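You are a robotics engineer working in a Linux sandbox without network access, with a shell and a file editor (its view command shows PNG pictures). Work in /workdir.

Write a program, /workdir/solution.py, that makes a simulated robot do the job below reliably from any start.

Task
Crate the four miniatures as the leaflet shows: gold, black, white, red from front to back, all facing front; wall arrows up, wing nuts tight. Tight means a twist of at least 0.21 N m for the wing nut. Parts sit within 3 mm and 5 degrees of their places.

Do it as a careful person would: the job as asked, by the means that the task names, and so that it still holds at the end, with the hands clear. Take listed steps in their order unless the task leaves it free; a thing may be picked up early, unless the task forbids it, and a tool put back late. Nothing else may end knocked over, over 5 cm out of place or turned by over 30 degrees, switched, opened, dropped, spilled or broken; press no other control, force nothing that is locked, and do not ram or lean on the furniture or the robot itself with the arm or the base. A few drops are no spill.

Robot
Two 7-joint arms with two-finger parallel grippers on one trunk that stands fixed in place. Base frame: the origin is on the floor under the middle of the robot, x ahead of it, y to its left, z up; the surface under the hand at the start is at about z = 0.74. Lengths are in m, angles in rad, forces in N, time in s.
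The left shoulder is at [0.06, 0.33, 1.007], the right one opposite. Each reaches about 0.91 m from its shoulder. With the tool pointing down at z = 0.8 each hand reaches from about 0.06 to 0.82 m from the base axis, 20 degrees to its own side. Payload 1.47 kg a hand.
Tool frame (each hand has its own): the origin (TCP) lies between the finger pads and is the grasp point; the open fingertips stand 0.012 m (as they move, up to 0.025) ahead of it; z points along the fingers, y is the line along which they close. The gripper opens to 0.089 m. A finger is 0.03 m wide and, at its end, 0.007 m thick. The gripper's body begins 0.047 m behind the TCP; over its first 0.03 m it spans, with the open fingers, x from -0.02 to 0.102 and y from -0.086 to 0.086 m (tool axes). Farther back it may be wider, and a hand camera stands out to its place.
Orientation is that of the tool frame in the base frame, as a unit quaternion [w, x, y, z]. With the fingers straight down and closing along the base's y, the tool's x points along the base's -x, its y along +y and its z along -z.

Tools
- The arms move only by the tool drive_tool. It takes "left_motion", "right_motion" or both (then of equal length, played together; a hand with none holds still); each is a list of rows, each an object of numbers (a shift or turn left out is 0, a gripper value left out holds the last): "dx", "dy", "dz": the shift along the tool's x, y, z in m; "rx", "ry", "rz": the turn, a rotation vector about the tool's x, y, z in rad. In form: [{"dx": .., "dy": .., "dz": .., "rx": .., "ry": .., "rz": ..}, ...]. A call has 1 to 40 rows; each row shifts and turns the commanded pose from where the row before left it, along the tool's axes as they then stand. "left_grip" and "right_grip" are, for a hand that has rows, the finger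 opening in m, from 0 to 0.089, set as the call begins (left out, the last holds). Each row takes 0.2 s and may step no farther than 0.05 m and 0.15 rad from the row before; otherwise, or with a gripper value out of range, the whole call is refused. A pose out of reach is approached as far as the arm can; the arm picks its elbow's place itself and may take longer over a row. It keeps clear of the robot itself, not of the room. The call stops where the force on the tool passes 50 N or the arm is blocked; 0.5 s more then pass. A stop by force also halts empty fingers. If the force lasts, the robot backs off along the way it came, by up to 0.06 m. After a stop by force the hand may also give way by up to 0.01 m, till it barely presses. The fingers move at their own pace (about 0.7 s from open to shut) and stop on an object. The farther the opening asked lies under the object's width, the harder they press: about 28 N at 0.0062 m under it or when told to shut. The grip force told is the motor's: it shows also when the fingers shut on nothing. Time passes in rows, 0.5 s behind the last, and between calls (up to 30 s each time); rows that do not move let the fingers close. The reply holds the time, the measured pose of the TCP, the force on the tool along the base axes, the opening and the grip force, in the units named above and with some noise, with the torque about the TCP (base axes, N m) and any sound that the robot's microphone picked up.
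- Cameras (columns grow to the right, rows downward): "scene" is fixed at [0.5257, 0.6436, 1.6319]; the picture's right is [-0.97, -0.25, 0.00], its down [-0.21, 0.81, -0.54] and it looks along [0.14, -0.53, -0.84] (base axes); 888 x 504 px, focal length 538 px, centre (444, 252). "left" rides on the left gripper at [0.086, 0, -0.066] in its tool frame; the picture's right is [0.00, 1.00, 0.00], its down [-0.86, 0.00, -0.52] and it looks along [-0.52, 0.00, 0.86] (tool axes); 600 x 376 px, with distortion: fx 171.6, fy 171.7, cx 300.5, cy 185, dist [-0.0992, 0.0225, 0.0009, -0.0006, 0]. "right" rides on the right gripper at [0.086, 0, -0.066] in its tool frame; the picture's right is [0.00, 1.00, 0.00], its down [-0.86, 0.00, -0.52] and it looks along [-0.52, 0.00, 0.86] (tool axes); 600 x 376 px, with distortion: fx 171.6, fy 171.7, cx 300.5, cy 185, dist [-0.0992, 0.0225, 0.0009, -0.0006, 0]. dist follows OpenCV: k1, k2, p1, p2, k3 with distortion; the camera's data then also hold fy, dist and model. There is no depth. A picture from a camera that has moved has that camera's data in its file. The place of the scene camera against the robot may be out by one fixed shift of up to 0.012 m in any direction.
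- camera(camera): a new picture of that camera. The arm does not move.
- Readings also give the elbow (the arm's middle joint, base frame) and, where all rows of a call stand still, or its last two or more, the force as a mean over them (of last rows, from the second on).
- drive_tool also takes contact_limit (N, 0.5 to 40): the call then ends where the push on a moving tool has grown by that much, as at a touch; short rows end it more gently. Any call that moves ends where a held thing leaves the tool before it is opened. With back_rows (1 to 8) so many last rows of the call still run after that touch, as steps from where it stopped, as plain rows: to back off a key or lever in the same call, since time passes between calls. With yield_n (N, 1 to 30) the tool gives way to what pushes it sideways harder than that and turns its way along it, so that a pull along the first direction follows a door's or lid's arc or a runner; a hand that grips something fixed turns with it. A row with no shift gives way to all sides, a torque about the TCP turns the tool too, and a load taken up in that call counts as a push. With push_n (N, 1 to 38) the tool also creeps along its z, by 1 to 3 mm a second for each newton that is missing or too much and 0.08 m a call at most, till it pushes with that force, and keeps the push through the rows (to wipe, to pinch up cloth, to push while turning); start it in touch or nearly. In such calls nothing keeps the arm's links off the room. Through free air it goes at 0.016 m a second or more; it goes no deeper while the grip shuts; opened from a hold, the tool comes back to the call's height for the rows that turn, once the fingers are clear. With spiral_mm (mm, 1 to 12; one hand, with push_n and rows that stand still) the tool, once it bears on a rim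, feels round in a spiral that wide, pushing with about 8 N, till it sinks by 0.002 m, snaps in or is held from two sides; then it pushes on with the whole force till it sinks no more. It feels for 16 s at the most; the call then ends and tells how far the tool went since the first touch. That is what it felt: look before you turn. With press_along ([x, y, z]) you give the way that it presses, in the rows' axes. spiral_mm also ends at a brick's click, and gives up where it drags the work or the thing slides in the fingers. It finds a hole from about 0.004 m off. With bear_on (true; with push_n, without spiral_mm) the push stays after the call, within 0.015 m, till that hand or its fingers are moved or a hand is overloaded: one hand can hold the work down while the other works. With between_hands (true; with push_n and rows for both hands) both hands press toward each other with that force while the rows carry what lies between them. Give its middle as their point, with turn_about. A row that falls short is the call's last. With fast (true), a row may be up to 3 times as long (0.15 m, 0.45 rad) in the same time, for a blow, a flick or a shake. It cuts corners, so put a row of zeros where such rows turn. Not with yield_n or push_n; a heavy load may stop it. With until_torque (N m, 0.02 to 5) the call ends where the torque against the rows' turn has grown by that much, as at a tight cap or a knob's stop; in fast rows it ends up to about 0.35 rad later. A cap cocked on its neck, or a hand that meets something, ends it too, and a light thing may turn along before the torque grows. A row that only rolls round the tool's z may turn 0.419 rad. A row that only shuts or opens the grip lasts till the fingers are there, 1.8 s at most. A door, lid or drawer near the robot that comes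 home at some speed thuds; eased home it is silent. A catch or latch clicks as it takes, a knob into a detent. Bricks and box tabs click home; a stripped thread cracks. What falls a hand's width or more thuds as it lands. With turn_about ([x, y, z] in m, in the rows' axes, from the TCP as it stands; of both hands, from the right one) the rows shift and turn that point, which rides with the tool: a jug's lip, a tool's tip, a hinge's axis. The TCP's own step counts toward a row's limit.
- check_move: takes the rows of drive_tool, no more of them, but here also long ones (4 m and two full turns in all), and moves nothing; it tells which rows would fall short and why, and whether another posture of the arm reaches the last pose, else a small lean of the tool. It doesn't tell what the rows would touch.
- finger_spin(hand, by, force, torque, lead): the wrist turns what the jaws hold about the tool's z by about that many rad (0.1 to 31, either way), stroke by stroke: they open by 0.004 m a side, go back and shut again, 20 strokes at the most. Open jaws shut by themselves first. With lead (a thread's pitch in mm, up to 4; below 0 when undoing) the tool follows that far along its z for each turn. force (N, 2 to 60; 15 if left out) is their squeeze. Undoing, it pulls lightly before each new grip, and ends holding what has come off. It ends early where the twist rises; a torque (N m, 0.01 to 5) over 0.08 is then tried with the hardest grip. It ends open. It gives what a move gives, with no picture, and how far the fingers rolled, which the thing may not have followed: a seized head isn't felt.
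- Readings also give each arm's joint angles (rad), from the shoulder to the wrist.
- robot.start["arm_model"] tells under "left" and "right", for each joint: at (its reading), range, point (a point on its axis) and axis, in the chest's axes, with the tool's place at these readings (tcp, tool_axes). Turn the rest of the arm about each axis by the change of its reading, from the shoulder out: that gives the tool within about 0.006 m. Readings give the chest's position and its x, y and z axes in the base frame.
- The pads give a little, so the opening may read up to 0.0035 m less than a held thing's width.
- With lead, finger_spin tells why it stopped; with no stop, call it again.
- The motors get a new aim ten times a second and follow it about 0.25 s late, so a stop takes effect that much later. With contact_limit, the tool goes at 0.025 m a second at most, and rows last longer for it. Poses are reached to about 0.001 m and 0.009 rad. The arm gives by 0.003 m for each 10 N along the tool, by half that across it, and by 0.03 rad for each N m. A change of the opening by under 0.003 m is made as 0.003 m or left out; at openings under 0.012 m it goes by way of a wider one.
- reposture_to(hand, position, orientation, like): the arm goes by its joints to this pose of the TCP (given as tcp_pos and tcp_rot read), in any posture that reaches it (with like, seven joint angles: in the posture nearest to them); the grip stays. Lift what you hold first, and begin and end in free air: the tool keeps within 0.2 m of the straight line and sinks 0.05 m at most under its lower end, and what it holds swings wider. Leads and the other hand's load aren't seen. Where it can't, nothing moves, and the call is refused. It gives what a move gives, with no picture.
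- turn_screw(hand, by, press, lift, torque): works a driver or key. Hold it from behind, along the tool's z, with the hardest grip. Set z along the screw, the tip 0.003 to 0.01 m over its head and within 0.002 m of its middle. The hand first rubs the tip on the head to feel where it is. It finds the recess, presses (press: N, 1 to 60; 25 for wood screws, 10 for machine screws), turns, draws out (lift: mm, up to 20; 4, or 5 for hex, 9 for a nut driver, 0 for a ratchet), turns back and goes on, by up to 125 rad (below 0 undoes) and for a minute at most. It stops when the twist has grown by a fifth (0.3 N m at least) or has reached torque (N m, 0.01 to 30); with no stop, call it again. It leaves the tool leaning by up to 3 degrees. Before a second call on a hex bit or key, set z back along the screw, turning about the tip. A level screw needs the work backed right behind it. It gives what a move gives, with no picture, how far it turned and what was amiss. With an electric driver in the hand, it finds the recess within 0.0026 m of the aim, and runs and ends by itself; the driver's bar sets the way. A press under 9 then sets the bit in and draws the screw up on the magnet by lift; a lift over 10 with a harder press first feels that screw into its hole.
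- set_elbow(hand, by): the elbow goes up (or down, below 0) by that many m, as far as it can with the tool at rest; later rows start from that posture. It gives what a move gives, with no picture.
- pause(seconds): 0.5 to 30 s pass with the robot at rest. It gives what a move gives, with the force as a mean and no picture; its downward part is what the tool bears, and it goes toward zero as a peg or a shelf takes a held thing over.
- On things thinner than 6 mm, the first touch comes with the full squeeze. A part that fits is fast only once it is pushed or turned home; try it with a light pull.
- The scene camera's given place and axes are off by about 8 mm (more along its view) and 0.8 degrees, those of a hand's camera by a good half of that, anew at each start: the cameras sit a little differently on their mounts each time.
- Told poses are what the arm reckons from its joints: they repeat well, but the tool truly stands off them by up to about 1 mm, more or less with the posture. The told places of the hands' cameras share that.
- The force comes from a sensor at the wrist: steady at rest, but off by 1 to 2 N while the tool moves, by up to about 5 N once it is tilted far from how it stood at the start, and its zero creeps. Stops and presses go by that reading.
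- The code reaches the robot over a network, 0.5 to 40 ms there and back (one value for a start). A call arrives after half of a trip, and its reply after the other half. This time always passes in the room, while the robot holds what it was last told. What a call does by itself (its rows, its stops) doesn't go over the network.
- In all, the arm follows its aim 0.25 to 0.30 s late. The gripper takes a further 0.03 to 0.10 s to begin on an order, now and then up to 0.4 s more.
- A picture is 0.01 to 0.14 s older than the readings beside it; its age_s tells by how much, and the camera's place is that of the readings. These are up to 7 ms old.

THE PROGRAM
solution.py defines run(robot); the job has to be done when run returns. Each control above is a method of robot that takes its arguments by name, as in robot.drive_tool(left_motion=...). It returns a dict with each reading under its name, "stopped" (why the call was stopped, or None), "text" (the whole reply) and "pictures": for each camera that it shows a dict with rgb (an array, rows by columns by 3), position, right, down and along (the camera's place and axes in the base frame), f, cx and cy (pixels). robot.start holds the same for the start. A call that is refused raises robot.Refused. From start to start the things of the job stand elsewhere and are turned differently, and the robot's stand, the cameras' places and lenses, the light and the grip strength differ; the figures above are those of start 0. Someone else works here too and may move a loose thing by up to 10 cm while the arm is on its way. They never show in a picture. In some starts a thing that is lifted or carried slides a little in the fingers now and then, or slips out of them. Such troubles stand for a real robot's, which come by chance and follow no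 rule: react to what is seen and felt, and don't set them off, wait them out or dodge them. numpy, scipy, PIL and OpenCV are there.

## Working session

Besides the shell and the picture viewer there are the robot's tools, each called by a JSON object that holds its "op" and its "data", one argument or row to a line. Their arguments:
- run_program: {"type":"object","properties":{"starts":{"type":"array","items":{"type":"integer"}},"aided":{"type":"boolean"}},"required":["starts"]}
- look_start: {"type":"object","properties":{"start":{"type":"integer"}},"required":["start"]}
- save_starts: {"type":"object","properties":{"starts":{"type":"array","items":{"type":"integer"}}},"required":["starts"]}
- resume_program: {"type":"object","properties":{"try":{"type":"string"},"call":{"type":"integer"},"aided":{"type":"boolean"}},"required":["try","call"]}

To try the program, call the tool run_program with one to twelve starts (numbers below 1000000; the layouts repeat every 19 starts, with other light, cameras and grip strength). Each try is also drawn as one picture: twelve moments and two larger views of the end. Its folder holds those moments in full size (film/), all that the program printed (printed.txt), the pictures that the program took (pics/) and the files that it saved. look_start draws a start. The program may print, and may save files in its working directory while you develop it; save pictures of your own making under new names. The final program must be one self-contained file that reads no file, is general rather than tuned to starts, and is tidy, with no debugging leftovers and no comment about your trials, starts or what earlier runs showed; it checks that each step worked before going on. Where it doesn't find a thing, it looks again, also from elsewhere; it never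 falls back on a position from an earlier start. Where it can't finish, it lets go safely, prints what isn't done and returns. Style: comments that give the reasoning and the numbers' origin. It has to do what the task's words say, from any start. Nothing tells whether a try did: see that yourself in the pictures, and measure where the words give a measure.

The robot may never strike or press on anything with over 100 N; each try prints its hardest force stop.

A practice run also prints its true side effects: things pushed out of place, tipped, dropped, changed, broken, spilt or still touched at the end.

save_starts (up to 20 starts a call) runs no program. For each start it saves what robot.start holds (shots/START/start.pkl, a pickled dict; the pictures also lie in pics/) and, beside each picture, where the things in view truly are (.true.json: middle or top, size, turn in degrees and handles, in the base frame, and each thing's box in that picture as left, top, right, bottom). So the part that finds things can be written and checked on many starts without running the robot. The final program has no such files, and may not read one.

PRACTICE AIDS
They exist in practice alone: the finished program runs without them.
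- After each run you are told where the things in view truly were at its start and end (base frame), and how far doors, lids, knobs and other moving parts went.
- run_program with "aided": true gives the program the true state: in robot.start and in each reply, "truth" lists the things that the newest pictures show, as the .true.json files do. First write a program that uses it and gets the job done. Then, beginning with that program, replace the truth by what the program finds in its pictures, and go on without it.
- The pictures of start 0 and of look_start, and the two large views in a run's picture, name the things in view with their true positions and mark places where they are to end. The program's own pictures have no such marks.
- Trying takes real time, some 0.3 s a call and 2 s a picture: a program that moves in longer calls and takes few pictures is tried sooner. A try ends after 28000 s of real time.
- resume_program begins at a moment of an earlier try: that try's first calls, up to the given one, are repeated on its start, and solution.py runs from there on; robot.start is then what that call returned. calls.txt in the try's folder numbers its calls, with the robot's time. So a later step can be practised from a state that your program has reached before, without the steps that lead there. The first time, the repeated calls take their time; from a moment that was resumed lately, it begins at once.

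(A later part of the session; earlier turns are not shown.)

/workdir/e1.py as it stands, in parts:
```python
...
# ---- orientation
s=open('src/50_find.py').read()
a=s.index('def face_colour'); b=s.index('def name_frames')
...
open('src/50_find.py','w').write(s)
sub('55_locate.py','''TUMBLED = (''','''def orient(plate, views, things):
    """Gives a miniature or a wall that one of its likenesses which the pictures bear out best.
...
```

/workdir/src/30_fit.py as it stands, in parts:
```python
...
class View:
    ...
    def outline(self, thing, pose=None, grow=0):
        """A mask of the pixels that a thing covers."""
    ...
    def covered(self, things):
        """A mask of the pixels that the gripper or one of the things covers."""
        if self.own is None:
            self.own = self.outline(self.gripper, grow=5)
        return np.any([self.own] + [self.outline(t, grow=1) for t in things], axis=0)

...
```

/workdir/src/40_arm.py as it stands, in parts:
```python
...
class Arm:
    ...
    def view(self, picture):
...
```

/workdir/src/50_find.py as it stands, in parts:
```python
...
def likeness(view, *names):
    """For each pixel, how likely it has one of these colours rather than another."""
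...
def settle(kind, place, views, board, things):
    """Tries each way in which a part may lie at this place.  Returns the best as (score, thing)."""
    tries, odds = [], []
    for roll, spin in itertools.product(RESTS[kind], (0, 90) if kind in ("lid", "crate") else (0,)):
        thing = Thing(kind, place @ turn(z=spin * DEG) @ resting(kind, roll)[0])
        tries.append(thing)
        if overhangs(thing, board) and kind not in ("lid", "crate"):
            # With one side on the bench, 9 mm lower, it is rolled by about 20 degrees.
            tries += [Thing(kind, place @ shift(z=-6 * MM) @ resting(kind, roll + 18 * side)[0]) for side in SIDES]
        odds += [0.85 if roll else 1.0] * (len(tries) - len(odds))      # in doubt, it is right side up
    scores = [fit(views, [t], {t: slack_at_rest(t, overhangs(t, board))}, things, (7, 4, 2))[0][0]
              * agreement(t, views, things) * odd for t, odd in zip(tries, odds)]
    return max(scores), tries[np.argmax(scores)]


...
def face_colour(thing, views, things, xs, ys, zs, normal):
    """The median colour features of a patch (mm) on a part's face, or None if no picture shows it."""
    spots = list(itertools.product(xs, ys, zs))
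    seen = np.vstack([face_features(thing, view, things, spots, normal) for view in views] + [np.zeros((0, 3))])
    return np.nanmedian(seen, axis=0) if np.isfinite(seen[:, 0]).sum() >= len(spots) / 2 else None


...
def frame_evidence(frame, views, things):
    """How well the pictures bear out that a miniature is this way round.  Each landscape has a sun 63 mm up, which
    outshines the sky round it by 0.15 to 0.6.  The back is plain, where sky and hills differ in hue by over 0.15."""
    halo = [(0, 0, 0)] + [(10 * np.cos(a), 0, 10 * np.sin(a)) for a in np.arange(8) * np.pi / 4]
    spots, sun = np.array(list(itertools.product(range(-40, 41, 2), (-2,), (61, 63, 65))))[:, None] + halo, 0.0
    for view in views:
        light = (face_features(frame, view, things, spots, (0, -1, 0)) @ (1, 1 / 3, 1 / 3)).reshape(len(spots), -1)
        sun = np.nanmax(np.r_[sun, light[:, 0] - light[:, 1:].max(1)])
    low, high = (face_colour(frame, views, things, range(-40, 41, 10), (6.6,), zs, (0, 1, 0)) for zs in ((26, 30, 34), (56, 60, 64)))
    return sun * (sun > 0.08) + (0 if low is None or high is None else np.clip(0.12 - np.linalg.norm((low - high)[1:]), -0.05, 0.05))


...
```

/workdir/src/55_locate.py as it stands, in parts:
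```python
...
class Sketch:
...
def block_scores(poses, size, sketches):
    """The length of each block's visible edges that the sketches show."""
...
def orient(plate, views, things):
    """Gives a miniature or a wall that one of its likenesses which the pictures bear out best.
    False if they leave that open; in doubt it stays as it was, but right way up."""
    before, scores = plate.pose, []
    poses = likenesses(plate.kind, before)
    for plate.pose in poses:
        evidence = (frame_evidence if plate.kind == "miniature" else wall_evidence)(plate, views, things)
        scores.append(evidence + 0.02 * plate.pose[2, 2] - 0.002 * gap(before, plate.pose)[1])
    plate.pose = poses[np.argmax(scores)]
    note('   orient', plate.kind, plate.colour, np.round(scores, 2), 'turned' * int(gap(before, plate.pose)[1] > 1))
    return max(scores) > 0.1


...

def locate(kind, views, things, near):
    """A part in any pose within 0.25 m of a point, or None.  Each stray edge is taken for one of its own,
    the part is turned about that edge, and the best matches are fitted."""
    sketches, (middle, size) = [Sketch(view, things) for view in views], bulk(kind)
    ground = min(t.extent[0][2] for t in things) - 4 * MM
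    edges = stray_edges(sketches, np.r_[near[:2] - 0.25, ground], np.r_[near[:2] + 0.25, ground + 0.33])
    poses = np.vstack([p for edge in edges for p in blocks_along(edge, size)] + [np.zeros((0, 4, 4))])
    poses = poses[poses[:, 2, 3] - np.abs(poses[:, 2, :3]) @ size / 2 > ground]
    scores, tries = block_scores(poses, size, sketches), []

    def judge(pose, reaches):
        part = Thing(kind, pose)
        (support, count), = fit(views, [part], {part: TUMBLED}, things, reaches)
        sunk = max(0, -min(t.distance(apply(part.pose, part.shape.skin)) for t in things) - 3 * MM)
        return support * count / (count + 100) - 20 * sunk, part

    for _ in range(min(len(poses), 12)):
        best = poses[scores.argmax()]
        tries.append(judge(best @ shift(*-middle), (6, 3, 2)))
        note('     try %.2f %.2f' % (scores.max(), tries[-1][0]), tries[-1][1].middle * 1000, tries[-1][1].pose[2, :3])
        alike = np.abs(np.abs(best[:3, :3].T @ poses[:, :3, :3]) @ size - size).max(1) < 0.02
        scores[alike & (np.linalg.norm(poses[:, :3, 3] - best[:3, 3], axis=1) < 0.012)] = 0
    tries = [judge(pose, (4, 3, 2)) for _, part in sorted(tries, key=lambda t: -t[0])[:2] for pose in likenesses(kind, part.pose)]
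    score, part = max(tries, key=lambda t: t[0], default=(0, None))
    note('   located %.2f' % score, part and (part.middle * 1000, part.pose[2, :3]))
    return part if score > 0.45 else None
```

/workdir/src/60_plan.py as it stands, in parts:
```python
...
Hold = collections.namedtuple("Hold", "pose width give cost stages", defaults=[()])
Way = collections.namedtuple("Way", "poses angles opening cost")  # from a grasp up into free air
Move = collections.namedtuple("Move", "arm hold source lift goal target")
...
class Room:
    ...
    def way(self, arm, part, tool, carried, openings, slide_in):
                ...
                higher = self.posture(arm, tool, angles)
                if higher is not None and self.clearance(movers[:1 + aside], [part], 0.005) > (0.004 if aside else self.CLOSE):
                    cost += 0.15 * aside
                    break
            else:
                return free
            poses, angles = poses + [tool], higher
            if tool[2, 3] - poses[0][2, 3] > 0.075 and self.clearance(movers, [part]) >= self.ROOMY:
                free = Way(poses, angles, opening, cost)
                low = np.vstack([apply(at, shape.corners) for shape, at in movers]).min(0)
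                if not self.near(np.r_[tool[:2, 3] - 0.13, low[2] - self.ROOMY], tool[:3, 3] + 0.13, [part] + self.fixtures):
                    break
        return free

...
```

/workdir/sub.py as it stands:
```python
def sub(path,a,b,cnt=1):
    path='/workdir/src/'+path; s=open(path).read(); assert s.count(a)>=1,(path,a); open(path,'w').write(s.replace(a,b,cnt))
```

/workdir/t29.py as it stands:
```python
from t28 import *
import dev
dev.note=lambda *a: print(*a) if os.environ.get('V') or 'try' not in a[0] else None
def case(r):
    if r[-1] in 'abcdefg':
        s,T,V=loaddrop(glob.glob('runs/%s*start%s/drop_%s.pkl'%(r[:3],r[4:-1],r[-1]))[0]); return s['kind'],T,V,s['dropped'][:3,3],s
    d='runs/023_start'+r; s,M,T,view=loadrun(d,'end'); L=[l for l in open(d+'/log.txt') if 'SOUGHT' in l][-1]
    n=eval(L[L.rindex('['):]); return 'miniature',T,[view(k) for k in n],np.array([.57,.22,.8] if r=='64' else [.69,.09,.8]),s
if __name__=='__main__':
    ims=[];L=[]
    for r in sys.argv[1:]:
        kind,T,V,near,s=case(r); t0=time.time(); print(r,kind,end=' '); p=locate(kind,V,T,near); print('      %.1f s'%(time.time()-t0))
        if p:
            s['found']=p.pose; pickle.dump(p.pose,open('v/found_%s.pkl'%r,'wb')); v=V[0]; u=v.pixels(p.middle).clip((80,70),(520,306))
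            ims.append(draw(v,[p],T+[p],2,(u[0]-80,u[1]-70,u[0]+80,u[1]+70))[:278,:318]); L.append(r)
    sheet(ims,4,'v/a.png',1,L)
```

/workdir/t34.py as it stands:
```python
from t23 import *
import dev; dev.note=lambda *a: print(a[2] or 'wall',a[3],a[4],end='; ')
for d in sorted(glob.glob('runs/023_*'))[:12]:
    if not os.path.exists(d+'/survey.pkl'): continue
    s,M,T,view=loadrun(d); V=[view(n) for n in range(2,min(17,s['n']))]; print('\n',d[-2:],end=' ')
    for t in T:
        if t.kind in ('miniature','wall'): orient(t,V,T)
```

```bash
cd /workdir && cat > e2.py <<'E'
from sub import sub
sub('50_find.py','''    low, high = (face_colour(frame, views, things, range(-40, 41, 10), (6.6,), zs, (0, 1, 0)) for zs in ((26, 30, 34), (56, 60, 64)))
    return sun * (sun > 0.08) + (0 if low is None or high is None else np.clip(0.12 - np.linalg.norm((low - high)[1:]), -0.05, 0.05))
''','''    plain = []
    for y in (-2, 6.6):
        low, high = (face_colour(frame, views, things, range(-40, 41, 10), (y,), zs, (0, np.sign(y), 0))
                     for zs in ((26, 30, 34), (56, 60, 64)))
        plain.append(0 if low is None or high is None else np.clip(0.12 - np.linalg.norm((low - high)[1:]), -0.05, 0.05))
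    return plain[1] - plain[0] + sun * (sun > 0.1 and plain[0] < 0.03)
''')
sub('50_find.py','outshines the sky round it by 0.15 to 0.6.','outshines the sky round it by 0.12 to 0.6.')
sub('55_locate.py','''    False if they leave that open; in doubt it stays as it was, but right way up."""''','''    Returns how well they do; in doubt it stays as it was, but right way up."""''')
sub('55_locate.py','return max(scores) > 0.1','return max(scores)')

# ---- locate with guesses and colour
sub('55_locate.py','''def locate(kind, views, things, near):
    """A part in any pose within 0.25 m of a point, or None.  Each stray edge is taken for one of its own,
    the part is turned about that edge, and the best matches are fitted."""''','''def locate(kind, views, things, near, guesses=()):
    """The pose of a part that lies in any way within 0.25 m of a point, or None.  Each stray edge is taken for
    one of its own, the part is turned about that edge, and the best matches are fitted along with the guesses."""''')
sub('55_locate.py','''    scores, tries = block_scores(poses, size, sketches), []

''','''    scores, bare = block_scores(poses, size, sketches), [~view.covered([t for t in things if t.kind != "board"]) for view in views]

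''')
sub('55_locate.py','''        return support * count / (count + 100) - 20 * sunk, part

    for _ in range(min(len(poses), 12)):''','''        # Gaps between other things can have the right outline, but show the mat; a painted hill covers under 0.4.
        shown = np.concatenate([likeness(view, "mat")[view.outline(part) & free] for view, free in zip(views, bare)])
        return support * count / (count + 100) - 20 * sunk - max(shown.sum() / (len(shown) + 50) - 0.4, 0), part

    tries = [judge(pose, (8, 5, 3, 2)) for pose in guesses]
    for _ in range(min(len(poses), 12)):''')
sub('55_locate.py','''    return part if score > 0.45 else None''','''    return part.pose if score > 0.45 else None''')

# ---- plan
sub('60_plan.py','''Way = collections.namedtuple("Way", "poses angles opening cost")  # from a grasp up into free air''',
'''# From a grasp up into free air; back is the direction in which the fingers come off the part.
Way = collections.namedtuple("Way", "poses angles opening cost back")''')
sub('60_plan.py','free = Way(poses, angles, opening, cost)','free = Way(poses, angles, opening, cost, back)')
E
python e2.py; python t34.py | sed 's/  */ /g; s/\[ /[/g; s/0\././g; s/wall.*//' | head -12; sed -i 's/p=locate(kind,V,T,near);/p=locate(kind,V,T,near); p=None if p is None else Thing(kind,p); p and orient(p,V,T);/' t29.py; python t29.py 024_54a 024_62b 024_64b 024_72b 64 66 2>&1 | cut -c1-150
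```

```text
 54 black [-.08 .02 -.04 .07] ; red [-.08 .02 -.04 .07] ; gold [-.03 -.03 .01 .13] ; white [-.08 .02 -.04 .07] ; 
 55 black [-.08 .02 -.04 .07] ; red [-.08 .02 -.04 .07] ; gold [-.03 -.03 .01 .21] ; white [-.08 .02 -.04 .07] ; 
 56 black [-.08 .02 -.04 .07] ; red [-.08 .02 -.04 .07] ; gold [-.03 .02 .01 .23] ; white [-.08 .02 -.04 .24] ; 
 60 black [-.08 .02 -.04 .07] ; red [-.08 .02 -.04 .07] ; gold [-.03 -.03 .01 .02] ; white [-.03 -.03 .01 .02] ; 
 62 black [-.08 .02 -.04 .07] ; red [-.08 .02 -.04 .07] ; gold [-.03 -.03 .01 .02] ; white [-.03 -.03 .01 .29] ; 
 64 black [-.08 .02 -.04 .07] ; red [-.08 .02 -.04 .07] ; gold [-.08 .02 -.04 .25] ; white [-.08 .02 -.04 .39] ; 
 65 black [-.08 .02 -.04 .07] ; red [-.08 .02 -.04 .07] ; gold [-.03 -.03 .01 .02] ; white [-.03 -.03 .01 .15] ; 
 66 black [-.08 .02 -.04 .07] ; red [-.08 .02 -.04 .07] ; gold [-.03 .02 .01 .25] ; white [-.08 .02 -.04 .31] ; 
 67 black [-.08 .02 -.04 .07] ; red [-.08 .02 -.04 .07] ; gold [-.08 .02 -.04 .25] ; white [-.08 .02 -.04 .38] ; 
 72 black [-.08 .02 -.04 .07] ; red [-.08 .02 -.04 .07] ; gold [-.08 .02 -.04 .27] ; white [-.08 .02 -.04 .35] ; 024_54a wall    located 0.61 (array([577.26, 434.42, 803.94]), array([-0.  ,  0.74, -0.67]))
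   orient wall None [ 0.43  0.43 -0.44 -0.44] turned
      11.2 s
024_62b miniature    located 0.72 (array([546.98, 271.68, 767.52]), array([ 0.01,  1.  , -0.01]))
   orient miniature None [-0.06  0.04 -0.06  0.05] 
      12.2 s
024_64b miniature    located 0.70 (array([673.2 ,  61.93, 828.43]), array([ 0.  , -0.56,  0.83]))
   orient miniature None [-0.07  0.03 -0.04  0.34] 
      13.0 s
024_72b miniature    located 0.69 (array([556.83, 182.81, 821.56]), array([-0.52, -0.01, -0.85]))
   orient miniature None [ 0.01  0.01 -0.02 -0.02] turned
      12.6 s
64 miniature    located 0.73 (array([570.36, 219.24, 780.49]), array([ 0.  , -0.91,  0.42]))
   orient miniature None [-0.06  0.04 -0.05  0.18] 
      9.2 s
66 miniature    located 0.56 (array([698.5 ,  95.31, 822.81]), array([-0.01,  0.72,  0.69]))
   orient miniature None [ 0.03 -0.07  0.37 -0.04] turned
      8.2 s
```

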